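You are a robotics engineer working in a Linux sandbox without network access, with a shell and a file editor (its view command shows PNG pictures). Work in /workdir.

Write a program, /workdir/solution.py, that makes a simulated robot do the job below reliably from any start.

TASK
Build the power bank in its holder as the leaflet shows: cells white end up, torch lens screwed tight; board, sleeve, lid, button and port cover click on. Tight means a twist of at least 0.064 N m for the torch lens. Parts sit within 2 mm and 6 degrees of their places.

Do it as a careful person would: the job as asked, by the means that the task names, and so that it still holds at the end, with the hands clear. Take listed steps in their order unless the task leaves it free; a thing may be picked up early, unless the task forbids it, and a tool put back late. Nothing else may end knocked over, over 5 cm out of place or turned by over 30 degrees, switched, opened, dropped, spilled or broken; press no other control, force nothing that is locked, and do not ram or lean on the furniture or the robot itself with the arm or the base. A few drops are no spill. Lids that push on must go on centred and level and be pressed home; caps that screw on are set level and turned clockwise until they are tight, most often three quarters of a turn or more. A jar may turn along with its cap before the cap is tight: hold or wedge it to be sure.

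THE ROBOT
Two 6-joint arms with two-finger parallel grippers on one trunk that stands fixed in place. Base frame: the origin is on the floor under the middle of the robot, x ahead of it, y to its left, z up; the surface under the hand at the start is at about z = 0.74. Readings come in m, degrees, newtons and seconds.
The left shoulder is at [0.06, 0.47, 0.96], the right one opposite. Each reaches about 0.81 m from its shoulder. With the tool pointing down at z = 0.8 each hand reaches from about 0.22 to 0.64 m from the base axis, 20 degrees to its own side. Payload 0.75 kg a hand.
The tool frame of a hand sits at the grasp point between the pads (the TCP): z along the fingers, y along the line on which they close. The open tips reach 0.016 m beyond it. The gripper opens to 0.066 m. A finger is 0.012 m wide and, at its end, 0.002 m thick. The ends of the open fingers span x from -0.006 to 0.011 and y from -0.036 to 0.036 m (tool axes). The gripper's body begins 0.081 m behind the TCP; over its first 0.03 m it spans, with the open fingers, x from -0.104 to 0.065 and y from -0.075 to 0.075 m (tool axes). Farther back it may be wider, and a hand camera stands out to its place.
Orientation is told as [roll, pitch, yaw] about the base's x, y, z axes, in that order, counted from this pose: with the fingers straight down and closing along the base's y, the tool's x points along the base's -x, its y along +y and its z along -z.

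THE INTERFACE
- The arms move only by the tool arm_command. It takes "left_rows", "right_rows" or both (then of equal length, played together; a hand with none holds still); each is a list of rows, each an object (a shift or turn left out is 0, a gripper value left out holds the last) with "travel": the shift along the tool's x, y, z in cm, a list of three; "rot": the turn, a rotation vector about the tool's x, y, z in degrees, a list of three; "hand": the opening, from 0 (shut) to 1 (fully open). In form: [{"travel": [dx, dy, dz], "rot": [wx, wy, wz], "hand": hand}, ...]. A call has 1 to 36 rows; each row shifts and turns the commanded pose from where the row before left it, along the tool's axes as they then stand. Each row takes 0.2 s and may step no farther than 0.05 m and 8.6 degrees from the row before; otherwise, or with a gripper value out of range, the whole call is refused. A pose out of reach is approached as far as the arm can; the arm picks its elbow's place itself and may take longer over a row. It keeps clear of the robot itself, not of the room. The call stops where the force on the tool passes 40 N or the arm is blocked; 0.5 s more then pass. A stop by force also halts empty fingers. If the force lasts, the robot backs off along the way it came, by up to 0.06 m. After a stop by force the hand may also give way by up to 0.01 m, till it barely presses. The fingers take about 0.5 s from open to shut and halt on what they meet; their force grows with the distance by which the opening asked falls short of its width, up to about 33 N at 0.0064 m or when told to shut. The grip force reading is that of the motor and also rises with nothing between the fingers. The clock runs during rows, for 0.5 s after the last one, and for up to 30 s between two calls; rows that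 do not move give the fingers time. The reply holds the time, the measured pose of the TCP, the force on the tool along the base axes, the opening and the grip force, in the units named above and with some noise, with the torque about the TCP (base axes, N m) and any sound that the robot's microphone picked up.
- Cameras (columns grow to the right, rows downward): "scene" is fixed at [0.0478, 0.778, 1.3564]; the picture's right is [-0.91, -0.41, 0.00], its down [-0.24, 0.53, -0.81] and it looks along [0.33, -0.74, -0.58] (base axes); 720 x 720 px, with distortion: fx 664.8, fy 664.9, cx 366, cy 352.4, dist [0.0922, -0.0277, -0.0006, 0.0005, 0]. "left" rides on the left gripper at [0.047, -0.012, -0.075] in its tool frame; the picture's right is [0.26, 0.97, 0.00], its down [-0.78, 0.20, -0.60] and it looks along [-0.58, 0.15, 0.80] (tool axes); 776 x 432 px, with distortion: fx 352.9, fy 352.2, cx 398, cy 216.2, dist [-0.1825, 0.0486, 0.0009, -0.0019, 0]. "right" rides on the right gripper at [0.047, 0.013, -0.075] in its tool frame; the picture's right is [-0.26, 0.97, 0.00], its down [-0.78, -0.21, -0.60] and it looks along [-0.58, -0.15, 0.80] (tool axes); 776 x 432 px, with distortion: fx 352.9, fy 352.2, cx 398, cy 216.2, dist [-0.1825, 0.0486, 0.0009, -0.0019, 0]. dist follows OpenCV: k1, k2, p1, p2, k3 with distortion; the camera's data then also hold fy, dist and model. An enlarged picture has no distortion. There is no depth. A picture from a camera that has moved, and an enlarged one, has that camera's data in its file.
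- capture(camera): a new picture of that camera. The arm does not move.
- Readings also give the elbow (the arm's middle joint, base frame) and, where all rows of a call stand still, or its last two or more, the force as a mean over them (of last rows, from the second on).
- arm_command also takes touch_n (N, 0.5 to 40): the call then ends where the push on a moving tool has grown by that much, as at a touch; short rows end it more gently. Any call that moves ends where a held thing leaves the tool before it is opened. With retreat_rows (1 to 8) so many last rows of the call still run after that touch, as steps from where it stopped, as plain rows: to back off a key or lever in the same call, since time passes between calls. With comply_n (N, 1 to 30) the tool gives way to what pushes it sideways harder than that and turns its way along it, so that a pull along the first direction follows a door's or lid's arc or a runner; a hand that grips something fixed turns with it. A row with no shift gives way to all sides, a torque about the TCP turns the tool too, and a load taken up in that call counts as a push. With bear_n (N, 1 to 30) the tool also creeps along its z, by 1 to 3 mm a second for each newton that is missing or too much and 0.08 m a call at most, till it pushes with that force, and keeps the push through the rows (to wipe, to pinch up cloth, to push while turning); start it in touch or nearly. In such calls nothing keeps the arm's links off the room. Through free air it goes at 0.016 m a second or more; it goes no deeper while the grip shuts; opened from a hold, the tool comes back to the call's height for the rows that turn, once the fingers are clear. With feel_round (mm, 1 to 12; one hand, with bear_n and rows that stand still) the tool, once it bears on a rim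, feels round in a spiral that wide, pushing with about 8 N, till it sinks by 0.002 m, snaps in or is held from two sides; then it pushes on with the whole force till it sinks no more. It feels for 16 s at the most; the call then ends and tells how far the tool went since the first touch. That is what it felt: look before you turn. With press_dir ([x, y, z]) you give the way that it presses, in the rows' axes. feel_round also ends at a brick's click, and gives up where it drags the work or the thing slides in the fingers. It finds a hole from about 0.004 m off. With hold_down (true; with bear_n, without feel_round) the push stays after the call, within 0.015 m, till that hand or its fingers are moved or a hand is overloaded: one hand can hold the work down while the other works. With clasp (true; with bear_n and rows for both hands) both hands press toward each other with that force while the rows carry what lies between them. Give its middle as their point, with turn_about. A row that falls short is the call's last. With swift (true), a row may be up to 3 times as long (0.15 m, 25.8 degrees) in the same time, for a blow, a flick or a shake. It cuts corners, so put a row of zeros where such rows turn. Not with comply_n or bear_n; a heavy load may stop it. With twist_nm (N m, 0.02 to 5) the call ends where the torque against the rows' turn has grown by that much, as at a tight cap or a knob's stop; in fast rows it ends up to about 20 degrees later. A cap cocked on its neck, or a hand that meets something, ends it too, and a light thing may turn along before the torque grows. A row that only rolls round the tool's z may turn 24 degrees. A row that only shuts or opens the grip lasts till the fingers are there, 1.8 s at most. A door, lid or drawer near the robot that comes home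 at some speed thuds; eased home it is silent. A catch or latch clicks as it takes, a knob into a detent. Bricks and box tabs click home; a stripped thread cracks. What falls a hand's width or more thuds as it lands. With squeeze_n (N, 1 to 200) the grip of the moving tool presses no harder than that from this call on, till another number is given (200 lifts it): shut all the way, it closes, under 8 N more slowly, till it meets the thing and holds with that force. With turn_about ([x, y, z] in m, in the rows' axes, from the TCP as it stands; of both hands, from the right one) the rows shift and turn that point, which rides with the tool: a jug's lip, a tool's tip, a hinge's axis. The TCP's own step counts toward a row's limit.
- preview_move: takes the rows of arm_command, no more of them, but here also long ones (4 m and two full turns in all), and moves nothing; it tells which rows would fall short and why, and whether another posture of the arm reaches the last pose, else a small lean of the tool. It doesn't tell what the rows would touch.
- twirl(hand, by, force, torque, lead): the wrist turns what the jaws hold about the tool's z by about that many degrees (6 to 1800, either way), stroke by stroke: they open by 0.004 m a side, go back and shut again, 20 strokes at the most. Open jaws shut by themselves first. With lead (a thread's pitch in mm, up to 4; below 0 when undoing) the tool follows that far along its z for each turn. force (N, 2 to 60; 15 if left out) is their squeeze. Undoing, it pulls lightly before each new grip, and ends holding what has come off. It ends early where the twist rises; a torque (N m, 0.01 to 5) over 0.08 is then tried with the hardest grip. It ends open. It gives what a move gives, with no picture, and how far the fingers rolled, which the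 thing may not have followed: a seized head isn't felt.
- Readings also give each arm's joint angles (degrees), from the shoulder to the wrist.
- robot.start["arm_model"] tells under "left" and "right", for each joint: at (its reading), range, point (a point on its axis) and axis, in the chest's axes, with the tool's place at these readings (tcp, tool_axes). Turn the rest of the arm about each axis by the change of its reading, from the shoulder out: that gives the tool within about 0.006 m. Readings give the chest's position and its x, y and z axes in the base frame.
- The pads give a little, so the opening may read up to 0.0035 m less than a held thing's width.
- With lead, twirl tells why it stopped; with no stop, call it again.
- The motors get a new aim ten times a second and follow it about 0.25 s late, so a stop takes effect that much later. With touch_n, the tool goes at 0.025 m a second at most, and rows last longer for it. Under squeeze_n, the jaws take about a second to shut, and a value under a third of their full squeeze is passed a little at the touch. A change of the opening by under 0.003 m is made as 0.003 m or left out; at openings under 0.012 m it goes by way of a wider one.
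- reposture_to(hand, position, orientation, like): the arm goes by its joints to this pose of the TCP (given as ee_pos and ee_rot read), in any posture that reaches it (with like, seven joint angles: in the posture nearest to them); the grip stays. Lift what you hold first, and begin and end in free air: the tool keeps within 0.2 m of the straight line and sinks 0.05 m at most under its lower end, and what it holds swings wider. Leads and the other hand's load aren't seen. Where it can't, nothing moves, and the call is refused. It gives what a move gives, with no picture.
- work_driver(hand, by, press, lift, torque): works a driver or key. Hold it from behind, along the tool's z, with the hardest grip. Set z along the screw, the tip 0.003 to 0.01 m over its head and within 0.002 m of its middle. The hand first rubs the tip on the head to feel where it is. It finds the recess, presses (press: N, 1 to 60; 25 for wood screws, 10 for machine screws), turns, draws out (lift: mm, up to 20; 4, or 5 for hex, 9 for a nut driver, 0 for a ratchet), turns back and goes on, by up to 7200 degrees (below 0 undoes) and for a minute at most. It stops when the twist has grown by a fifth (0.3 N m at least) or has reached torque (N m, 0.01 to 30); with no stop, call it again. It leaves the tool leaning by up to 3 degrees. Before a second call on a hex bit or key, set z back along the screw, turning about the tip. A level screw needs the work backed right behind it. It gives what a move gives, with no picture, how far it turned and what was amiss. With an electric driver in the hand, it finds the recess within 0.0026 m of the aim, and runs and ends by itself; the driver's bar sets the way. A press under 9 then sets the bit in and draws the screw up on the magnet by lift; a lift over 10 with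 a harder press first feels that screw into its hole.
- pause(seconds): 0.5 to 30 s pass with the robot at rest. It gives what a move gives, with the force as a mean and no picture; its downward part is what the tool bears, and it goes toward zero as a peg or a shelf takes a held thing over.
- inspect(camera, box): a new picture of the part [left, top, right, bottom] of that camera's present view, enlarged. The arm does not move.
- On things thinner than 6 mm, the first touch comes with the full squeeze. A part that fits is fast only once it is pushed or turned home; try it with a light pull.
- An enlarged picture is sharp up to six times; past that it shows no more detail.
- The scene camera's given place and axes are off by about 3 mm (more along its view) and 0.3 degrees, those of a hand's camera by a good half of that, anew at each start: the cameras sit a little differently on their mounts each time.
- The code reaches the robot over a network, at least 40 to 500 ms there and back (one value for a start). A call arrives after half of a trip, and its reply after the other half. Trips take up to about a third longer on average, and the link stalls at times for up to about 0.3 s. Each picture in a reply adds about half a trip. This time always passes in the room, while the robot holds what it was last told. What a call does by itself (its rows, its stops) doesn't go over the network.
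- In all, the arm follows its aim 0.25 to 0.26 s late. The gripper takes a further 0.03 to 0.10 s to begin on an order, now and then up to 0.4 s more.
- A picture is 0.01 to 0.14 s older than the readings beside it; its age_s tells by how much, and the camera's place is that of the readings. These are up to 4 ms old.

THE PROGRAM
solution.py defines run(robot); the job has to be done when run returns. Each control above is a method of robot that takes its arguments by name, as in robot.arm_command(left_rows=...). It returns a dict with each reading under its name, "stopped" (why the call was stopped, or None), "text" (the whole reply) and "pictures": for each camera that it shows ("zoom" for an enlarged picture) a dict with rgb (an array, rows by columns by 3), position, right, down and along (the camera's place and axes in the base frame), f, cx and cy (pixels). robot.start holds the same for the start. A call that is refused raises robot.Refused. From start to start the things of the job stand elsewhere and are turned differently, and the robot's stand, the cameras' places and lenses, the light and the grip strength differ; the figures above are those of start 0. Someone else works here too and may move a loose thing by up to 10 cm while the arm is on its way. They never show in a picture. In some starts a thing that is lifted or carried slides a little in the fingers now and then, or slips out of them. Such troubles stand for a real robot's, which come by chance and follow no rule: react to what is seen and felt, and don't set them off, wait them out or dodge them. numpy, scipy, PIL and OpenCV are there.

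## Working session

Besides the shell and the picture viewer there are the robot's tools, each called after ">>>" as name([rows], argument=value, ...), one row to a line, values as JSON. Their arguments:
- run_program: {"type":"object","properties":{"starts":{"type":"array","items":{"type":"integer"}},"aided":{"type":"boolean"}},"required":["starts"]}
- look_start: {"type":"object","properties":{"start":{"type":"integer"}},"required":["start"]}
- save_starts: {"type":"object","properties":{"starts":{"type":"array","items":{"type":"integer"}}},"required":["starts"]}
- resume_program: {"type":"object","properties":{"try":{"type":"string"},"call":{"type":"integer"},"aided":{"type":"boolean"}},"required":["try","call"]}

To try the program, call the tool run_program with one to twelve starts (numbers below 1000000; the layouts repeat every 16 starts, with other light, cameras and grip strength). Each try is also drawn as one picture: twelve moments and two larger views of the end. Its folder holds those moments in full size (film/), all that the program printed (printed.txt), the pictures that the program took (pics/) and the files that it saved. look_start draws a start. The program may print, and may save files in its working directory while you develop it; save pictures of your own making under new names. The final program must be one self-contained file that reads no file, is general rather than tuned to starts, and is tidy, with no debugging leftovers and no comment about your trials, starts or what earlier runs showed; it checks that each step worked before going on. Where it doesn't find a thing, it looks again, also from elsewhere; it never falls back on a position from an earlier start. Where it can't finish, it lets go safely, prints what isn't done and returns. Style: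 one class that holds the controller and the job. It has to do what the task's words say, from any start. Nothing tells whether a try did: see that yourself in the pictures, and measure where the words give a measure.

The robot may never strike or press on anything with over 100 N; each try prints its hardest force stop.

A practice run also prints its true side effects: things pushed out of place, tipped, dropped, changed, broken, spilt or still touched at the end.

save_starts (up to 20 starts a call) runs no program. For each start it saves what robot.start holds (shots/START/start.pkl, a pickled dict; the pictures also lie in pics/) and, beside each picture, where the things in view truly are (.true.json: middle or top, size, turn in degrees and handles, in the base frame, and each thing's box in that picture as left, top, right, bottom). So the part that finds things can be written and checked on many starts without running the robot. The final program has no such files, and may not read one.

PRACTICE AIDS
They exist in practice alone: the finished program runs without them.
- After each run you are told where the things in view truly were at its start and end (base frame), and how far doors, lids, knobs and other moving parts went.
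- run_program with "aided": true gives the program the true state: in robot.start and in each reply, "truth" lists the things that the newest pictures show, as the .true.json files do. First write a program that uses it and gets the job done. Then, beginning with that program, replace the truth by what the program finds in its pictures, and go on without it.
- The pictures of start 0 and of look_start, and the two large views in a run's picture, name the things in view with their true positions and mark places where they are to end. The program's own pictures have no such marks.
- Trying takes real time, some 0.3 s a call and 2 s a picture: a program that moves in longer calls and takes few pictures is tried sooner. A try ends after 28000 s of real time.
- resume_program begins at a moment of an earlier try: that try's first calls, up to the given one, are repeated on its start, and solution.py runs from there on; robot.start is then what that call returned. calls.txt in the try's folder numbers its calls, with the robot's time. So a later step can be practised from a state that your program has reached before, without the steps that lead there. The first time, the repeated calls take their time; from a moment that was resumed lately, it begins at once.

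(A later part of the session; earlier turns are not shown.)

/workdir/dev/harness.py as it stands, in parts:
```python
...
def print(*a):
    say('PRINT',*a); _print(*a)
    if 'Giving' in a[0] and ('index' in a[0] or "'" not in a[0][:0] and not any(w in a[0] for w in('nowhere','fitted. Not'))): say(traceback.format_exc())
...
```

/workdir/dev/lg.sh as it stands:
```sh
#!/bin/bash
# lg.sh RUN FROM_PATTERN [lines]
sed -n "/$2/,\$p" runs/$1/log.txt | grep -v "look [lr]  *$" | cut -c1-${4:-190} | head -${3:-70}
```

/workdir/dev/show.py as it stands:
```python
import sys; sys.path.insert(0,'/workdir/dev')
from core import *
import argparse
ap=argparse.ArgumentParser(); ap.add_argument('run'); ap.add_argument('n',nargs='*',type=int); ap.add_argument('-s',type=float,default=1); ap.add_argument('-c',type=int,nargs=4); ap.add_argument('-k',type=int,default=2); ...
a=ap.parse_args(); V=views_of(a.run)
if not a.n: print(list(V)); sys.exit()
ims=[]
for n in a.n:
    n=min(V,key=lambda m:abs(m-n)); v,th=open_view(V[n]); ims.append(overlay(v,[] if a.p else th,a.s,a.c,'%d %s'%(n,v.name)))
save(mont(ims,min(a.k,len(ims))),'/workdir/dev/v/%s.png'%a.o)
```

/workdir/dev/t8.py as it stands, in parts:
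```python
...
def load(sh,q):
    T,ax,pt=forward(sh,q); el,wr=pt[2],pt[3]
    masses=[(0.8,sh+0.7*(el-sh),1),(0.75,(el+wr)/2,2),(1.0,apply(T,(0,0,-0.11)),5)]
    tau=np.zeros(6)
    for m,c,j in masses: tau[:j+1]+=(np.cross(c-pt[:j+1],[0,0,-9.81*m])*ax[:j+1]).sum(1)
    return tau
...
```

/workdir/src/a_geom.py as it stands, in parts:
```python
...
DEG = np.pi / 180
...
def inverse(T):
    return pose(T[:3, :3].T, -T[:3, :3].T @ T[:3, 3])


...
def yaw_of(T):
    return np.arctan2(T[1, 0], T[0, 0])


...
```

```bash
cd /workdir; dev/lg.sh 035_start116 "PLAN lens" 70 190; echo; dev/lg.sh 035_start121 "PLAN button" 40 190
```

```text
663 1350s PLAN lens [484.9 251.9 739.3 -0.2 0.5 -3.0] left direct cost 2.1 lean 24 at [0.0 -0.0 8.4] cpu 0.2
670 1377s look l lid:146/1.00/1 lens:36/1.00/0 
670 1377s PLAN lens [484.9 251.9 739.3 -0.3 0.5 -2.6] left direct cost 2.1 lean 24 at [0.0 -0.0 8.4] cpu 0.2
673 1386s look l lens:72/0.97/1 
675 1388s look l lens:72/0.96/1 
677 1391s look l lens:72/0.97/0 
678 1394s steer 1 [0.6 -1.1 0.6 -0.1 -0.1 -0.1]
679 1395s attach lens width 26.3 33.5
681 1397s look l lens:67/0.90/1 hand[0.2 -0.2 -0.7 -0.0 0.1 -0.0]
685 1409s look l lid:145/1.00/1 lens:67/0.87/0 hand[0.1 -0.2 -0.7 0.0 0.1 -0.0]
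687 1411s look l lid:146/1.00/2 lens:67/0.87/0 hand[0.2 -0.2 -0.7 0.0 0.1 -0.0]
    f 688 [0.8 -0.5 5.1 -0.0 0.1 -105.7] F [-2.7 3.0 4.3]
    f 689 [0.2 -0.6 3.1 -0.1 -0.1 -106.0] F [1.5 -1.1 3.0]
   push 0
    p 690 [-0.1 0.2 0.1] F [-1.0 1.4 0.1]
    f 691 [0.3 -1.8 3.0 -0.4 -0.1 -105.8] F [-1.9 1.5 0.3]
693 1421s look l lid:160/0.99/5 lens:72/0.86/3 
693 1421s REL lens [0.0 -0.1 3.4 0.0 -0.2 -0.0] 
697 1432s look l lid:80/0.97/0 lens:72/0.72/0 
699 1438s steer 2 [0.7 -0.2 4.7 -0.1 -0.4 -0.2] [0.7 -0.2 0.8 0.0 -0.2 -0.2]
700 1440s attach lens width 26.9 5.1
    f 701 [-0.1 -0.5 1.8 0.4 0.0 -120.2] F [-3.9 0.9 0.1]
701 1448s stroke 120 False [-0.07, -0.13, 0.09]
    f 702 [-0.4 -1.0 0.1 0.3 0.3 -120.3] F [-1.6 0.9 0.1]
705 1459s look l lid:75/0.97/0 lens:72/0.68/2 
709 1468s steer 4 [-0.2 -0.1 -2.3 0.1 0.0 -0.1] [0.5 1.5 -0.8 0.3 0.2 0.2]
710 1470s attach lens width 26.7 6.9
    f 711 [0.7 0.9 1.9 0.2 0.1 -120.1] F [-6.4 3.8 1.7]
711 1478s stroke 120 False [-0.05, -0.03, 0.01]
    f 712 [0.6 0.8 -0.0 0.1 0.3 -120.5] F [-6.4 3.1 0.0]
715 1489s look l lid:76/0.99/3 lens:72/0.69/1 
717 1494s steer 2 [-0.9 0.4 1.4 -0.0 -0.0 -0.1] [-1.0 1.3 -0.4 -0.0 0.1 0.3]
718 1496s attach lens width 26.7 5.7
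    f 719 [-0.5 -0.2 0.2 0.4 0.1 -120.2] F [-4.7 2.7 0.0]
719 1505s stroke 120 False [-0.04, -0.06, 0.1]
    f 720 [-1.0 -0.7 -0.7 0.3 0.3 -120.4] F [-5.1 2.9 -0.5]
723 1516s look l lid:79/0.95/0 lens:72/0.71/1 
724 1519s steer 1 [0.1 0.7 -1.0 -0.0 0.2 0.1]
725 1521s attach lens width 26.2 9.5
    f 726 [0.1 0.1 0.9 0.4 -0.0 -120.2] F [-5.6 2.4 3.0]
726 1530s stroke 120 False [-0.05, -0.12, 0.07]
    f 727 [0.1 -0.1 0.5 0.5 -0.1 -120.3] F [2.5 -0.5 0.4]
730 1540s look l lid:79/0.99/0 lens?:72/0.47/12 
732 1546s steer 2 [-0.3 0.5 -1.4 0.4 0.1 -0.2] [0.4 -0.1 0.3 0.2 0.0 0.0]
733 1548s attach lens width 26.2 9.2
    f 734 [0.7 -0.1 -0.2 0.1 0.3 -120.2] F [-5.2 3.9 0.9]
734 1557s stroke 120 False [-0.02, -0.05, 0.1]
    f 735 [0.5 0.4 -0.3 0.2 0.2 -120.1] F [-5.4 3.3 2.5]
738 1568s look l lid:76/0.97/0 lens:72/0.65/0 
739 1571s steer 1 [-0.6 -0.0 -0.4 -0.0 -0.2 -0.0]
740 1574s attach lens width 26.2 9.3
    f 741 [-0.7 0.0 0.2 0.2 0.4 -119.6] F [-4.5 2.0 2.0]
741 1581s stroke 120 False [-0.04, -0.02, 0.16]
    f 742 [-1.3 -1.2 -2.5 0.0 0.5 -120.0] F [-5.2 2.6 1.0]
745 1592s look l lid:76/0.97/1 lens?:72/0.33/3 
746 1594s steer 1 [-0.7 -0.8 0.1 0.0 0.2 -0.0]
747 1597s attach lens width 27.0 5.4
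   ! 748 ['stopped in row 6 (left hand): the torque grew by the amount asked; the commanded pose is now the measured one']
    f 749 [0.1 -1.4 0.0 0.1 -0.4 -24.1] F [1.2 -1.4 0.6]
749 1601s stroke 24 True [-0.16, -0.05, 0.01]
    f 750 [1.2 -0.8 0.7 0.4 -0.4 -24.3] F [1.4 -2.1 -0.2]
753 1608s look l lid:81/0.96/0 lens?:72/0.38/3 
754 1610s steer 1 [0.1 -0.6 -0.2 0.1 0.1 0.1]
755 1612s attach lens width 26.7 9.3
    f 756 [-1.0 1.1 0.0 -0.1 0.5 -119.3] F [-6.3 4.2 1.1]
756 1621s stroke 119 False [-0.09, -0.08, 0.19]
    f 757 [-0.8 1.0 -0.2 0.2 0.3 -120.2] F [-6.3 3.2 3.8]
760 1632s look l lid:81/0.98/11 lens:72/0.68/0 
761 1635s steer 1 [0.4 1.4 0.1 -0.1 0.0 -0.1]
762 1638s attach lens width 26.9 6.8

716 1289s PLAN button [528.0 14.4 740.3 0.0 -0.2 -9.0] right direct cost 7.5 lean 48 at [0.0 -0.0 7.1] cpu 0.2
722 1312s look r lid:167/0.99/1 button:26/0.92/0 
722 1312s PLAN button [528.0 14.4 740.3 0.1 -0.2 -9.0] right direct cost 7.6 lean 48 at [0.0 -0.0 7.1] cpu 0.2
725 1317s look r lid:120/0.93/1 button:44/1.00/1 
727 1319s look r lid:22/0.55/0 button:45/0.89/1 
729 1320s look r button:45/0.93/1 
730 1323s steer 1 [0.7 0.3 -0.6 -0.1 -0.6 0.2]
731 1324s attach button width 11.4 33.0
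733 1326s look r lid:30/0.60/0 button:24/0.92/2 hand[-0.1 0.8 0.3 0.2 0.0 0.0]
736 1331s look r lid:61/0.97/0 button:25/0.92/1 hand[-0.1 0.9 0.3 0.2 0.0 0.0]
738 1333s look r lid:62/0.98/2 button:23/0.96/0 hand[-0.1 0.9 0.3 0.2 0.0 0.0]
    f 739 [-0.1 -0.7 0.4 -0.1 -0.2 90.1] F [-1.2 -1.4 5.0]
    f 740 [0.1 -0.6 0.4 -0.1 -0.3 90.0] F [-4.5 -4.3 5.1]
    f 741 [-0.0 -0.5 0.4 -0.2 -0.3 89.8] F [-3.9 -4.5 4.6]
   push 26
   ! 742 ['heard: snap']
    p 742 [-0.9 -0.8 -1.2] F [-0.7 -1.9 8.7]
    p 743 [-0.7 -0.8 -1.2] F [1.2 1.6 2.4]
    f 744 [0.9 -1.2 -1.2 -0.3 -0.7 90.0] F [1.3 2.3 0.1]
746 1344s look r lid:73/0.97/0 button:22/1.00/0 
746 1344s REL button [0.2 -0.0 0.7 0.1 0.0 0.0] snapped
746 1344s SEC button True [0.2 -0.0 0.7 0.1 0.0 0.0]
PRINT The power bank is built.
left err [0.9 0.3 0.1 -2.0 0.4 -1.3] [-1.6 0.9 -0.6 -0.3 -0.3 0.0] [0.1 -0.3 -0.1 0.0 -0.0 0.0] [0.8 -1.4 0.1 -0.1 0.1 -0.0]
right err [0.2 0.2 -0.1 0.4 -0.4 0.8] [-1.5 -2.4 0.8 -0.1 -0.1 0.0] [0.0 -0.2 -0.2 0.0 0.0 0.0] [-0.0 -0.2 0.9 -0.1 -0.2 0.2]
749 1357s END cpu 119
```

View /workdir/runs/035_start121/film.png

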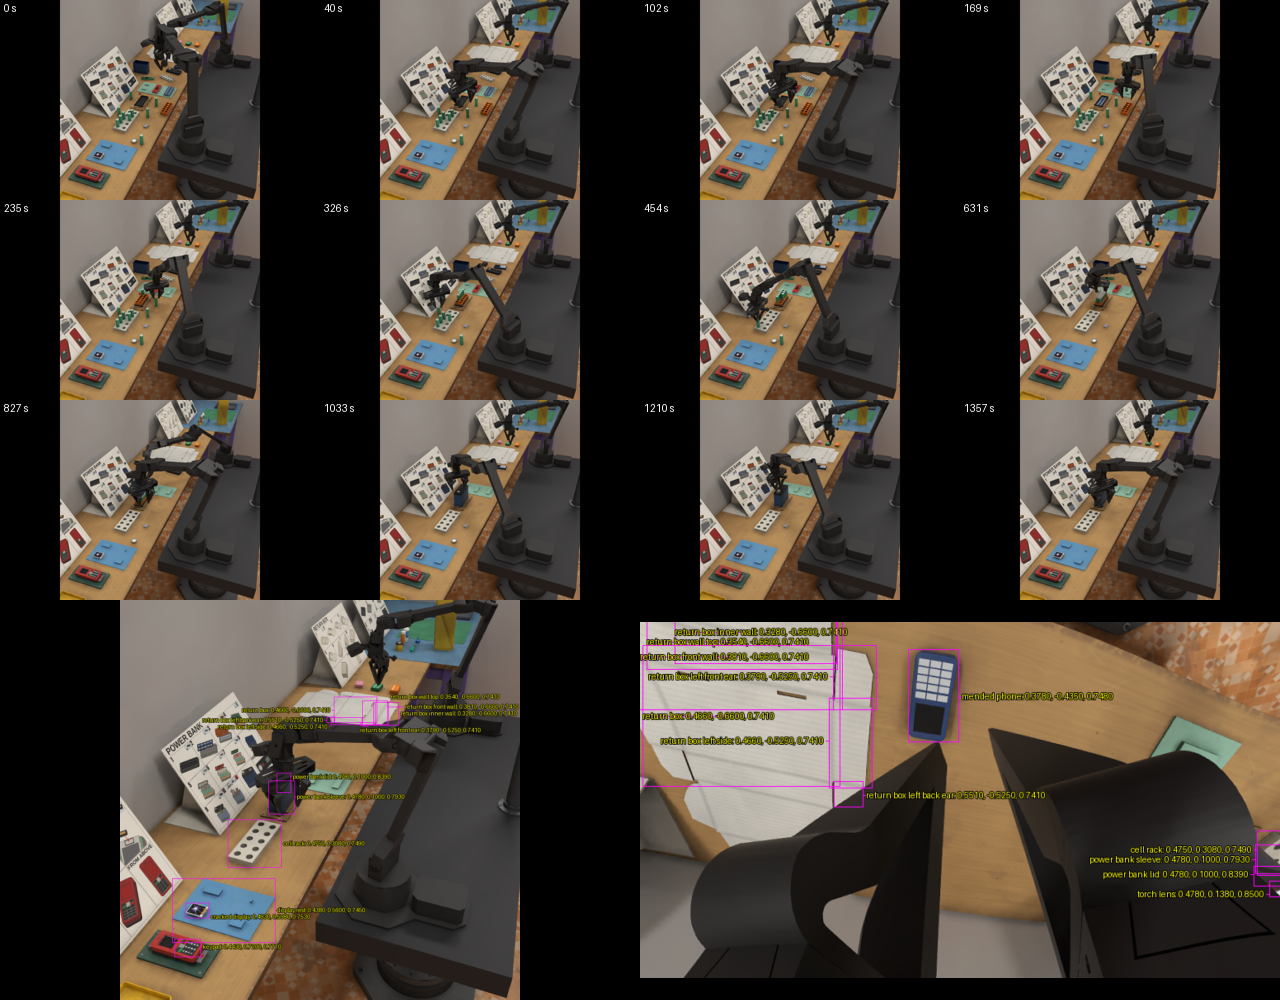

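```bash
cd /workdir; awk '/^762 /,0' runs/035_start116/log.txt | cut -c1-170 | head -90; for s in 112 114 115 117 118 119 120 121 122 123; do echo $s $(grep -h "stroke\|REL lens" runs/035_start$s/log.txt | sed -e 's/^[0-9]* [0-9]*s //' -e 's/stroke //' -e 's/False/F/;s/True/T/' -e 's/\[[^,]*,[^,]*, \([^]]*\)\]/(\1)/' | tr '\n' ' '); done
```

```text
762 1638s attach lens width 26.9 6.8
    f 763 [-0.9 0.5 -1.4 -0.0 0.1 -119.5] F [-4.3 2.1 1.2]
763 1647s stroke 120 False [-0.04, -0.08, 0.22]
    f 764 [-1.2 1.0 -1.6 0.1 0.4 -120.1] F [-6.2 2.8 1.1]
767 1658s look l lid:74/1.00/4 lens?:72/0.32/3 
768 1661s steer 1 [0.1 -0.6 -0.2 -0.1 -0.1 0.1]
769 1663s attach lens width 26.9 6.1
    f 770 [-0.5 0.4 -2.0 -0.2 0.8 -119.4] F [-6.5 2.8 1.0]
770 1671s stroke 119 False [-0.06, -0.03, 0.18]
    f 771 [-0.9 0.4 -2.1 0.1 0.7 -120.0] F [-4.9 2.3 1.5]
774 1682s look l lid:79/0.97/2 lens:72/0.69/0 
775 1685s steer 1 [0.5 -0.9 0.4 -0.1 -0.2 0.1]
776 1687s attach lens width 26.9 6.8
   ! 777 ['stopped in row 7 (left hand): the torque grew by the amount asked; the commanded pose is now the measured one']
    f 778 [0.2 -1.4 0.3 0.2 0.2 -30.8] F [0.3 -1.1 -1.0]
778 1692s stroke 31 True [-0.12, -0.07, -0.08]
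    f 779 [0.6 -1.3 0.6 0.2 0.2 -30.9] F [-0.7 -0.9 -0.6]
782 1699s look l lid:77/0.97/7 lens:72/0.74/0 
783 1702s steer 1 [0.2 -1.4 -1.1 0.2 0.0 -0.1]
784 1704s attach lens width 26.7 8.5
    f 785 [-0.3 0.3 -0.3 0.1 0.5 -119.2] F [-4.1 1.4 0.8]
785 1711s stroke 119 False [-0.04, -0.09, 0.24]
    f 786 [-0.8 -0.4 -0.6 0.3 0.3 -120.1] F [-5.1 2.5 3.2]
789 1722s look l lid:81/0.98/7 lens:72/0.74/0 
790 1725s steer 1 [0.4 0.5 -0.3 -0.1 0.0 0.1]
791 1727s attach lens width 26.7 9.5
    f 792 [0.5 0.4 -2.2 -0.2 0.4 -119.3] F [-2.8 1.1 2.5]
792 1735s stroke 119 False [-0.05, 0.03, 0.16]
    f 793 [-0.2 0.0 -2.4 0.2 0.6 -120.0] F [-5.1 2.7 1.7]
796 1746s look l lid:79/0.97/4 lens:72/0.75/0 
799 1754s steer 3 [-0.1 -0.6 1.2 -0.1 -0.1 0.2] [-0.7 -1.0 0.9 -0.1 0.2 -0.2]
800 1756s attach lens width 26.7 9.5
    f 801 [0.7 -0.1 -1.2 0.0 0.3 -119.6] F [-4.8 1.9 1.2]
801 1766s stroke 120 False [-0.02, -0.07, 0.18]
    f 802 [0.4 -0.6 -1.5 0.2 0.2 -120.3] F [-6.4 3.2 1.1]
805 1777s look l lid:80/0.99/4 lens:72/0.72/0 
807 1782s steer 2 [0.4 2.0 -0.5 0.3 -0.0 -0.0] [0.9 0.4 -0.5 -0.1 -0.2 -0.1]
808 1784s attach lens width 26.7 12.5
   ! 809 ['stopped in row 13 (left hand): the torque grew by the amount asked; the commanded pose is now the measured one']
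    f 810 [0.2 0.4 -0.3 0.0 0.3 -52.9] F [-0.2 -1.1 0.2]
810 1790s stroke 53 True [-0.15, -0.07, 0.04]
    f 811 [0.6 0.0 0.1 0.1 0.5 -53.3] F [1.4 -1.7 -0.4]
814 1799s look l lid:82/0.93/7 lens:72/0.68/0 
818 1808s steer 4 [0.7 -0.7 1.3 -0.0 -0.0 -0.3] [0.3 -0.2 1.0 -0.2 -0.1 0.1]
819 1810s attach lens width 26.7 12.9
    f 820 [-2.5 1.2 -0.9 -0.1 0.5 -119.5] F [-4.3 4.0 1.7]
820 1819s stroke 120 False [0.0, -0.1, 0.19]
    f 821 [-2.3 1.3 -1.0 0.3 0.4 -120.1] F [-0.2 -0.1 2.3]
824 1830s look l lid:76/1.00/6 lens?:72/0.32/3 
824 1830s SEC lens False [-0.0 0.0 0.0 0.0 0.0 0.0]
824 1830s PLAN lens [526.3 40.3 844.2 0.0 -0.0 -90.0] left direct cost 2.7 lean -24 at [-0.0 -0.0 8.4] cpu 0.1
827 1837s look l lid:144/0.67/2 lens:72/1.00/0 
829 1840s look l lid:98/0.54/2 lens:72/0.90/1 
831 1845s steer 2 [2.0 -0.8 2.5 -0.4 -0.2 0.3] [0.5 0.2 -0.0 0.0 -0.1 -0.2]
832 1847s attach lens width 26.2 33.0
834 1848s look l lid?:98/0.03/0 lens?:65/0.49/6 hand[0.0 0.0 0.0 0.0 0.0 0.0]
836 1851s look l lid?:140/0.15/12 lens?:65/0.35/4 hand[0.0 0.0 0.0 0.0 0.0 0.0]
PRINT Trying again: the lens isn't where it should be.
840 1860s look l lid?:0/0.00/0 lens:64/0.75/0 hand[0.2 0.1 0.2 -0.3 0.2 -0.0]
   ! 841 ['stopped in row 8 (left hand): the force on the tool passed its limit at 45 N (the readings are from after the ']
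843 1865s look l lid?:0/0.00/0 lens?:64/0.17/4 hand[0.2 0.1 0.2 -0.3 0.2 -0.0]
   ! 844 ['stopped in row 14 (left hand): the force on the tool passed its limit at 40 N (the readings are from after the']
846 1870s look l lid?:4/0.25/0 lens:66/0.85/2 hand[-0.0 -0.6 -2.5 6.4 -4.4 -0.2]
   ! 847 ['stopped in row 4 (left hand): the force on the tool passed its limit at 51 N (the readings are from after the ']
   ! 849 ['stopped in row 5 (left hand): the force on the tool passed its limit at 52 N (the readings are from after the ']
   ! 851 ['stopped in row 7 (left hand): the force on the tool passed its limit at 40 N (the readings are from after the ']
   ! 853 ['stopped in row 5 (left hand): the force on the tool passed its limit at 40 N (the readings are from after the ']
   ! 855 ['stopped in row 5 (left hand): the force on the tool passed its limit at 40 N (the readings are from after the ']
   ! 857 ['stopped in row 5 (left hand): the force on the tool passed its limit at 44 N (the readings are from after the ']
   ! 859 ['stopped in row 15 (left hand): the force on the tool passed its limit at 40 N (the readings are from after the']
861 1895s look l lid?:5/0.00/0 lens:65/0.80/5 hand[-1.6 -2.0 -2.9 11.7 -10.8 -0.1]
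   ! 862 ['stopped in row 5 (left hand): the force on the tool passed its limit at 40 N (the readings are from after the ']
   ! 864 ['stopped in row 5 (left hand): the force on the tool passed its limit at 42 N (the readings are from after the ']
   ! 866 ['stopped in row 5 (left hand): the force on the tool passed its limit at 41 N (the readings are from after the ']
   ! 868 ['stopped in row 5 (left hand): the force on the tool passed its limit at 40 N (the readings are from after the ']
   ! 870 ['stopped in row 5 (left hand): the force on the tool passed its limit at 40 N (the readings are from after the ']
   ! 872 ['stopped in row 5 (left hand): the force on the tool passed its limit at 41 N (the readings are from after the ']
   ! 874 ['stopped in row 16 (left hand): the force on the tool passed its limit at 40 N (the readings are from after the']
876 1919s look l lid?:33/0.00/0 lens:64/0.84/7 hand[-3.5 -4.0 -3.3 18.9 -18.2 0.1]
   ! 877 ['stopped in row 5 (left hand): the force on the tool passed its limit at 41 N (the readings are from after the ']
   ! 879 ['stopped in row 5 (left hand): the force on the tool passed its limit at 40 N (the readings are from after the ']
   ! 881 ['stopped in row 5 (left hand): the force on the tool passed its limit at 40 N (the readings are from after the ']
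   ! 883 ['stopped in row 5 (left hand): the force on the tool passed its limit at 40 N (the readings are from after the ']
   ! 885 ['stopped in row 5 (left hand): the force on the tool passed its limit at 40 N (the readings are from after the ']
   ! 887 ['stopped in row 5 (left hand): the force on the tool passed its limit at 40 N (the readings are from after the ']
   ! 889 ['stopped in row 16 (left hand): the force on the tool passed its limit at 40 N (the readings are from after the']
891 1944s look l lid?:118/0.08/1 lens:36/0.83/24 hand[-3.9 -4.4 -5.2 24.1 -23.5 0.3]
   ! 892 ['stopped in row 5 (left hand): the force on the tool passed its limit at 40 N (the readings are from after the ']
   ! 894 ['stopped in row 5 (left hand): the force on the tool passed its limit at 40 N (the readings are from after the ']
   ! 896 ['stopped in row 5 (left hand): the force on the tool passed its limit at 40 N (the readings are from after the ']
112 REL lens [1.7 -0.1 4.2 -0.0 -0.2 -0.0] 120 F (-0.01) 120 F (0.02) 120 F (0.04) 120 F (0.04) 120 F (-0.01) 120 F (0.03) 28 T (-0.02) 6 T (-0.01)
114 REL lens [-0.7 -0.5 2.9 -0.0 -0.2 0.0] 120 F (0.04) 120 F (0.06) 120 F (0.04) 120 F (0.07) 120 F (0.03) 119 F (0.13) 7 T (-0.03) 9 T (-0.02)
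115 REL lens [0.3 -0.0 3.1 -0.2 -0.0 -0.0] 119 F (-0.01) 120 F (0.05) 119 F (-0.01) 120 F (0.02) 119 F (0.03) 119 F (0.1) 8 T (0.04) 10 T (-0.02)
117 REL lens [0.1 -0.1 3.1 -0.0 -0.4 0.0] 120 F (0.03) 120 F (0.02) 119 F (0.0) 120 F (0.04) 119 F (0.0) 119 F (0.11) 5 T (-0.05) 10 T (0.01)
118 REL lens [1.3 0.0 2.9 -0.1 -0.0 -0.0] 120 F (0.01) 120 F (-0.01) 120 F (0.05) 120 F (0.01) 120 F (0.0) 120 F (0.03) 110 T (-0.03) 24 T (0.02)
119 REL lens [0.1 -0.1 3.0 0.0 -0.0 -0.0] 45 F (0.02) 45 F (0.05) 45 F (-0.02) 45 F (0.03) 45 F (0.0) 45 F (0.04) 45 F (-0.03) 45 F (0.02) 45 F (0.05) 45 F (0.01) 45 F (0.01) 45 F (0.02) 45 F (0.01) 45 F (0.03) 45 F (0.01) 45 F (0.09) 45 F (0.01) 45 F (0.03) 45 F (0.05) 45 F (0.05) 21 T (-0.04) 45 F (0.06) 45 F (0.1) 45 F (0.02) 45 F (0.01) 45 F (0.07) 45 F (0.07) 45 F (0.03) 24 T (-0.05) 45 F (0.02) 45 F (0.07) 45 F (0.03) 20 T (-0.1) 15 T (-0.06)
120 REL lens [0.0 -0.1 3.2 0.0 -0.1 0.0] 121 F (0.02) 120 F (0.07) 120 F (0.07) 120 F (0.06) 120 F (0.01) 120 F (0.16) 120 F (0.09) 120 F (0.14) 120 F (0.18) 120 F (0.15) 120 F (0.15) 11 T (-0.06) 120 F (0.12) 120 F (0.15) 3 T (0.11) 45 T (-0.05) 10 T (0.0) 13 T (-0.07)
121 REL lens [0.6 0.0 3.1 -0.0 -0.1 0.0] 120 F (-0.01) 120 F (0.06) 120 F (0.0) 120 F (0.02) 120 F (0.02) 113 T (-0.02) 27 T (-0.05)
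122 REL lens [-0.4 0.0 3.0 -0.4 -0.2 0.0] 120 F (0.07) 120 F (0.06) 120 F (0.08) 120 F (0.03) 120 F (0.05) 120 F (0.13) 12 T (0.02) 120 F (0.11) 120 F (0.06) 120 F (0.1) 50 T (0.01) 119 F (0.1) 17 T (0.06) 17 T (0.01)
123 REL lens [0.1 -0.0 2.9 -0.3 -0.2 0.0] 120 F (0.04) 120 F (0.05) 120 F (0.05) 120 F (0.04) 120 F (0.01) 120 F (0.06) 25 T (0.01) 119 F (0.17) 23 T (0.01) 27 T (-0.04)
```

```bash
cd /workdir; python3 dev/show.py runs/035_start113 742 754 759 782 786 793 798 804 -s 1.2 -c 200 60 700 400 -k 2
```

```text
(no output)
```

View /workdir/dev/v/a.png

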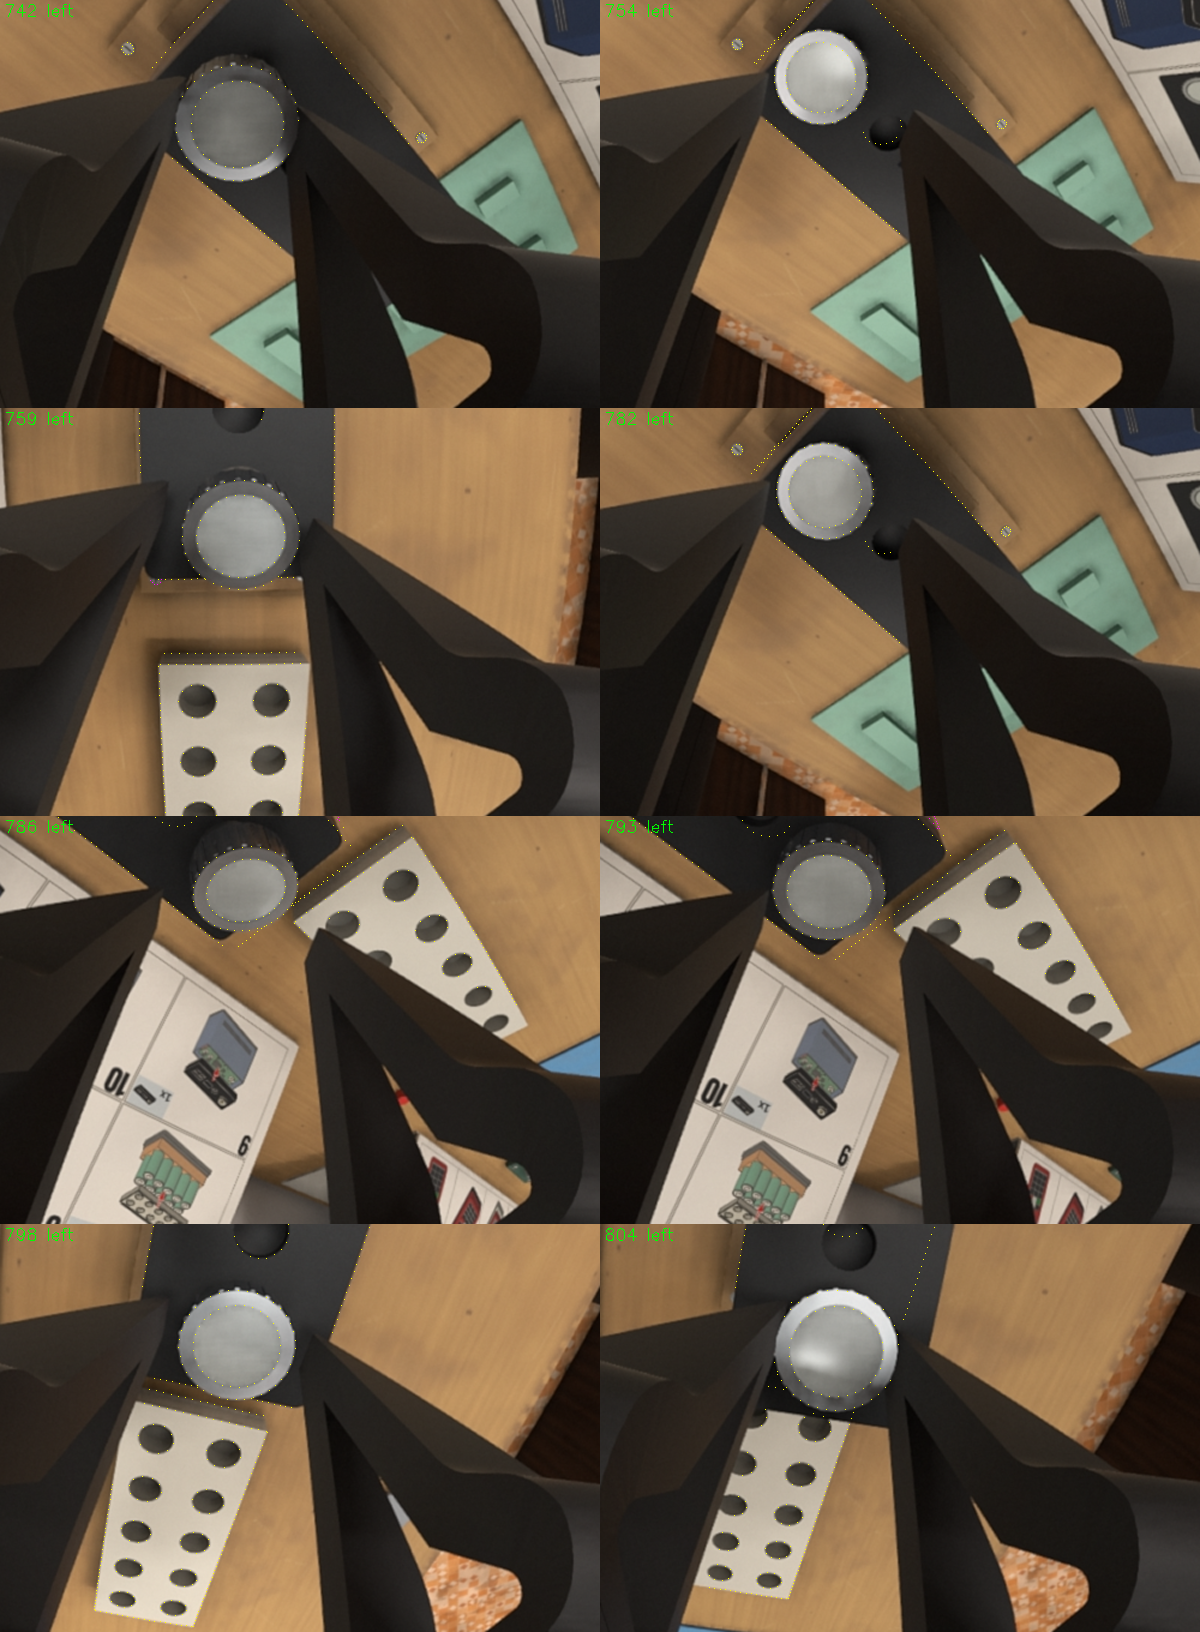

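```bash
cd /workdir; grep -l crack runs/*/log.txt | head; dev/lg.sh 035_start113 "PLAN lid" 45 170 | grep -v "^    [fp]" | head -40; python3 dev/show.py runs/035_start113 699 703 740 754 -s 2.2 -c 240 20 560 300 -k 2
```

```text
641 1171s PLAN lid [492.5 -220.2 739.6 -0.1 -0.0 -89.6] right relay [347.6 40.0 740.0 0.0 0.0 60.0] cost 9.1 lean -8 at [0.0 -0.0 12.4] cpu 0.8
648 1196s look r lid:158/0.78/2 
650 1198s look r lid:186/0.83/1 
652 1200s look r lid:193/0.86/1 
654 1204s steer 2 [-1.1 -1.9 -2.3 -0.2 0.3 0.1] [0.5 -0.1 1.1 -0.0 -0.1 -0.0]
655 1206s attach lid width 50.7 33.2
657 1207s look r lid:181/0.98/7 hand[-1.7 -0.3 -0.3 -0.1 0.1 0.0]
660 1215s look r sleeve:174/0.86/6 lid:177/0.90/0 hand[-1.7 -0.3 -0.4 -0.1 0.1 0.0]
662 1218s look r sleeve:43/1.00/3 lid:177/0.92/0 hand[-1.7 -0.3 -0.4 -0.1 0.1 0.0]
664 1220s look r sleeve:39/1.00/3 lid:177/0.92/0 hand[-1.7 -0.3 -0.4 -0.1 0.1 0.0]
668 1226s look r sleeve:57/0.98/2 lid:187/0.94/0 
668 1226s REL lid [0.3 -0.4 -0.0 -0.1 0.1 -0.1] 
668 1226s PLAN lid [348.2 40.0 740.0 -0.2 -0.0 59.9] left direct cost 1.2 lean 16 at [0.0 -0.0 12.2] cpu 0.2
675 1249s look l sleeve:413/0.70/5 lid:297/0.81/4 
675 1249s PLAN lid [348.3 39.8 739.8 -0.1 -0.0 60.0] left direct cost 1.2 lean 16 at [0.0 -0.0 12.2] cpu 0.2
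678 1259s look l sleeve:34/1.00/3 lid:216/0.90/1 
680 1261s look l sleeve?:5/1.00/0 lid:194/0.96/0 
682 1263s look l lid:182/0.95/1 
683 1265s steer 1 [-0.8 1.5 -1.5 0.4 0.0 0.2]
684 1267s attach lid width 50.7 32.9
686 1268s look l sleeve?:5/1.00/0 lid:160/0.98/2 hand[0.8 0.3 -0.0 -0.2 -0.1 -0.0]
690 1279s look l sleeve?:0/0.00/0 lid:160/0.98/0 hand[0.8 0.3 -0.0 -0.2 -0.1 -0.0]
692 1281s look l sleeve?:0/0.00/0 lid:160/0.98/0 hand[0.8 0.3 -0.0 -0.2 -0.1 -0.0]
   push 32
   ! 696 ['heard: snap']
700 1292s look l sleeve?:0/0.00/0 lid:191/0.95/0 
700 1292s REL lid [0.0 0.3 0.4 0.5 0.1 -0.4] snapped
700 1292s SEC lid True [0.0 0.3 0.4 0.5 0.1 -0.4]
700 1292s PLAN lens [351.1 352.2 739.4 -0.4 0.4 -2.3] left direct cost 0.8 lean -8 at [-0.0 -0.0 8.4] cpu 0.2
703 1299s look l lid:145/0.62/1 
703 1299s PLAN lens [351.1 352.2 739.4 -0.4 0.4 -2.3] left direct cost 0.8 lean -8 at [-0.0 -0.0 8.4] cpu 0.2
706 1306s look l lid?:0/0.00/0 lens:72/1.00/1 
708 1309s look l lid?:0/0.00/0 lens?:72/0.00/0 
710 1310s look l lid?:0/0.00/0 lens?:72/0.00/0 
PRINT Trying again: the lens isn't where it should be.
711 1312s ROUND lens [351.1 352.2 739.4 -0.4 0.3 -2.4]
717 1326s look l lid?:0/0.00/0 
```

View /workdir/dev/v/a.png

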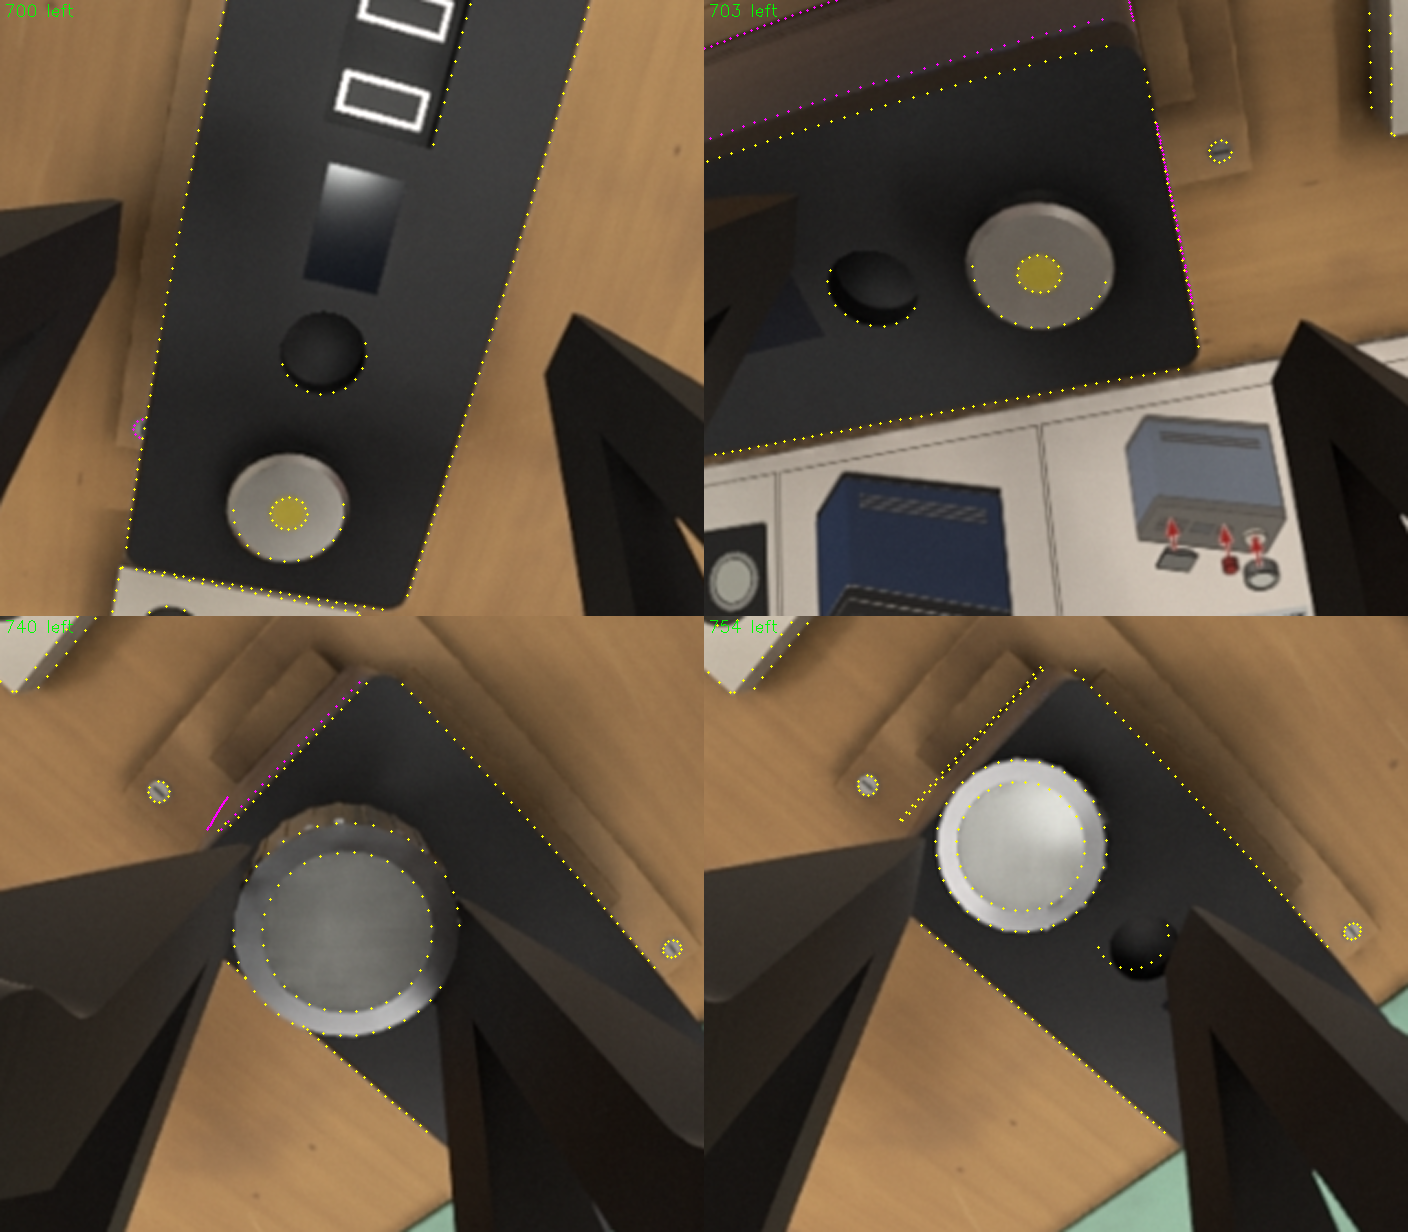

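```bash
cd /workdir; cat dev/core.py | head -60; cat > dev/l1.py <<'EOF'
import sys,glob; sys.path.insert(0,'/workdir/dev')
from core import *
for d in sorted(glob.glob('/workdir/runs/03[25]_start*')):
    rows=[]
    with open(d+'/views.pkl','rb') as f:
        while True:
            try: n,name,P,w,m,th=pickle.load(f)
            except EOFError: break
            k={a:(b,c,e) for a,b,c,e in th}
            if 'lid' in k and 'deep' not in k and not k['lid'][2]:
                D=inverse(k['holder'][0])@k['lid'][0]
                if np.hypot(*D[:2,3])<0.01 and abs(D[2,3]-0.088)<0.004: rows.append(np.r_[D[:3,3]*1000-(0,0,88),yaw_of(D)/DEG,n])
    if rows:
        r=np.array(rows); print(d[-12:],len(r),'first',r[0,:4].round(1),'med',np.median(r[:,:4],0).round(1),'min',r[:,:3].min(0).round(1),'max',r[:,:3].max(0).round(1))
EOF
python3 dev/l1.py
```

```text
import glob,os,sys,json,pickle
for _f in ['src/a_geom.py','src/b_shapes.py','src/c_vision.py','src/d_parts.py']+sorted(glob.glob('/workdir/src/e_*.py')):
    _p=os.path.join('/workdir',_f); exec(compile(open(_p).read(),_p,'exec'))
open('/tmp/main_all.py','w').write(open('/workdir/src/f_main.py').read()+open('/workdir/src/g_job.py').read())
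exec(compile(open('/tmp/main_all.py').read(),'/tmp/main_all.py','exec'))
sys.path.insert(0,'/workdir/dev')
from mont import mont
np.set_printoptions(suppress=True,precision=2,linewidth=200)
U6=np.r_[[1000]*3,[1/DEG]*3]
def fmt(v): return '['+' '.join('%.1f'%x for x in v)+']'
def fp(T): return fmt(np.r_[T[:3,3]*1000,rotation_vector(T[:3,:3]@rot_z(-yaw_of(T)))[:2]/DEG,yaw_of(T)/DEG])
def loadall(path):
    out=[]
    with open(path,'rb') as f:
        while True:
            try: out.append(pickle.load(f))
            except EOFError: return out
def rundir(r):
    c=sorted(glob.glob('/workdir/runs/%03d_*'%int(r))) if str(r).isdigit() else [r]
    return c[0]
def load_pic(png):
    p=json.load(open(png[:-4]+'.json')); p['rgb']=cv2.imread(png)[:,:,::-1].copy(); return p
def views_of(r):
    """call number -> (view, things)"""
    d=rundir(r); tape=loadall(d+'/tape.pkl'); shots=[t for t in tape if t[1] in('capture','inspect')]
    pngs=[p for p in sorted(glob.glob(d+'/pics/*.png'),key=lambda p:int(os.path.basename(p).split('_')[0])) if not os.path.basename(p).startswith('000')]
    pngs=pngs[len(pngs)-len(shots):] if len(pngs)>=len(shots) else pngs
    file={t[0]:p for t,p in zip(shots,pngs)}
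    out={}
    for n,name,P,w,mount,things in loadall(d+'/views.pkl'):
        if n in file: out[n]=(file[n],name,P,w,mount,things)
    return out
def open_view(rec):
    f,name,P,w,mount,things=rec
    v=make_view(load_pic(f),finger_screens(w,mount)); v.pose=P; v.name=name; v.width=w; v.mount=mount
    return v,[Record(kind=k,pose=T,shape=SHAPES[k],good=g,held=h) for k,T,g,h in things]
def overlay(v,things,scale=2,crop=None,label=''):
    im=np.clip(v.rgb,0,255).astype(np.uint8)[:,:,::-1]
    x0,y0,x1,y1=crop or (0,0,*v.size)
    im=cv2.resize(im[y0:y1,x0:x1],None,fx=scale,fy=scale,interpolation=cv2.INTER_CUBIC)
    for t in things:
        e=outline(v,changed(t,others=[s for o in things if o is not t for s in placed_solids(o)],green=[]))
        if e is None: continue
        col=(0,255,255) if getattr(t,'good',True) else (255,0,255)
        for p in ((e.pixels-(x0,y0)+0.5)*scale-0.5): cv2.circle(im,(int(round(p[0])),int(round(p[1]))),0 if scale<1.5 else 1,col,-1)
    cv2.putText(im,label,(4,16),0,0.55,(0,255,0),1)
    return im
def save(im,path='/workdir/dev/v/a.png'):
    if os.path.exists(path): os.remove(path)
    cv2.imwrite(path,im)
032_start100 43 first [-0.  -0.1 -0.3 -0.1] med [ 0.  -0.3  0.3 -0. ] min [-0.3 -0.4 -0.3] max [0.3 0.2 0.3]
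032_start101 34 first [-0.6 -0.4 -0.3 -0. ] med [-0.3  0.1 -0.1 -0.1] min [-0.6 -0.4 -0.4] max [-0.1  0.3  0. ]
032_start102 38 first [ 0.3 -0.7  1.  -0.1] med [ 0.1 -0.4 -0.1 -0.2] min [-0.3 -0.8 -0.5] max [0.3 0.5 1. ]
032_start104 49 first [ 0.4 -0.5  0.2 -0. ] med [-0.  -0.4  0.  -0. ] min [-0.4 -0.8 -0.3] max [ 0.4 -0.3  0.2]
032_start105 51 first [ 0.2 -0.3 -0.3  0.1] med [ 0.3  0.2 -0.2 -0.1] min [-0.4 -0.3 -0.7] max [ 0.4  0.4 -0.1]
032_start106 50 first [-0.7  0.1  0.9 -0.2] med [-0.4 -0.1 -0.2 -0.1] min [-1.  -0.4 -0.3] max [0.2 1.1 1.1]
032_start107 36 first [-0.5 -0.1 -0.6 -0.5] med [-0.5 -0.1 -0.4 -0.4] min [-0.6 -0.2 -0.6] max [-0.3  0.  -0.3]
/032_start96 35 first [ 0.5 -0.4 -0.1 -0. ] med [-0.2 -0.5 -0.2 -0.1] min [-0.7 -0.8 -0.3] max [ 0.7 -0.4 -0.1]
/032_start97 38 first [-0.5 -0.1 -0.2 -0. ] med [-0.1 -0.   0.3 -0.2] min [-0.5 -0.5 -0.2] max [0.1 0.4 0.5]
/032_start98 40 first [ 0.4 -0.5 -0.1  0.1] med [ 0.1 -0.3 -0.1  0.1] min [-0.5 -0.8 -0.3] max [ 0.5 -0.2 -0.1]
/032_start99 123 first [ 0.6 -0.3  0.  -0. ] med [-0.3 -0.4 -0.1 -0.1] min [-0.8 -0.9 -0.4] max [0.6 0.1 0.2]
035_start112 51 first [ 0.5 -0.3 -0.2 -0.2] med [-0.6 -0.5 -0.2 -0.1] min [-1.7 -0.6 -0.7] max [ 0.5 -0.1 -0.2]
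035_start113 130 first [-0.3  0.1 -0.  -0.5] med [ 1.   0.6 -0.  -0.1] min [-4.1 -0.1 -0.6] max [1.1 1.5 0.1]
035_start114 58 first [ 0.4 -0.2 -0.4 -0.5] med [-0.3 -0.4 -0.3 -0.3] min [-0.7 -0.6 -0.5] max [ 0.5 -0.1 -0. ]
035_start115 35 first [ 0.5 -0.5 -0.2  0.2] med [-0.2 -0.4 -0.2 -0.1] min [-0.5 -0.5 -0.3] max [ 0.5 -0.1 -0. ]
035_start116 91 first [ 0.4 -0.1  0.  -0. ] med [-0.1 -0.1  0.2 -0.2] min [-0.3 -0.3  0. ] max [ 0.4 -0.1  0.3]
035_start117 42 first [-0.4 -0.2 -0.4  0. ] med [-0.4 -0.3 -0.1  0. ] min [-0.6 -0.5 -0.4] max [-0.2 -0.1 -0.1]
035_start118 43 first [ 0.4 -0.8  0.5 -0. ] med [-0.2 -0.4 -0.2 -0.3] min [-1.2 -0.8 -0.6] max [0.4 0.  0.9]
035_start119 77 first [-0.1  0.2 -0.3  0.5] med [-0.   0.1  0.2  0.2] min [-0.4 -0.3 -0.3] max [0.4 0.3 0.8]
035_start120 53 first [ 0.2 -0.4  0.2 -0.1] med [ 0.2 -0.4 -0.1  0. ] min [-0.4 -0.9 -0.2] max [ 0.7 -0.   0.2]
035_start121 34 first [-0.1 -0.2 -0.1 -0. ] med [-0.3 -0.3 -0.2 -0.1] min [-0.9 -0.5 -0.3] max [-0.1 -0.2 -0.1]
035_start122 42 first [-0.5  0.  -0.4  0. ] med [-0.3 -0.1 -0.2 -0. ] min [-0.5 -0.3 -0.4] max [ 0.1  0.1 -0.1]
035_start123 41 first [-0.5  0.  -0.5 -0.3] med [-0.5  0.1 -0.4 -0.3] min [-0.7 -0.1 -0.8] max [-0.1  0.3 -0.2]
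```

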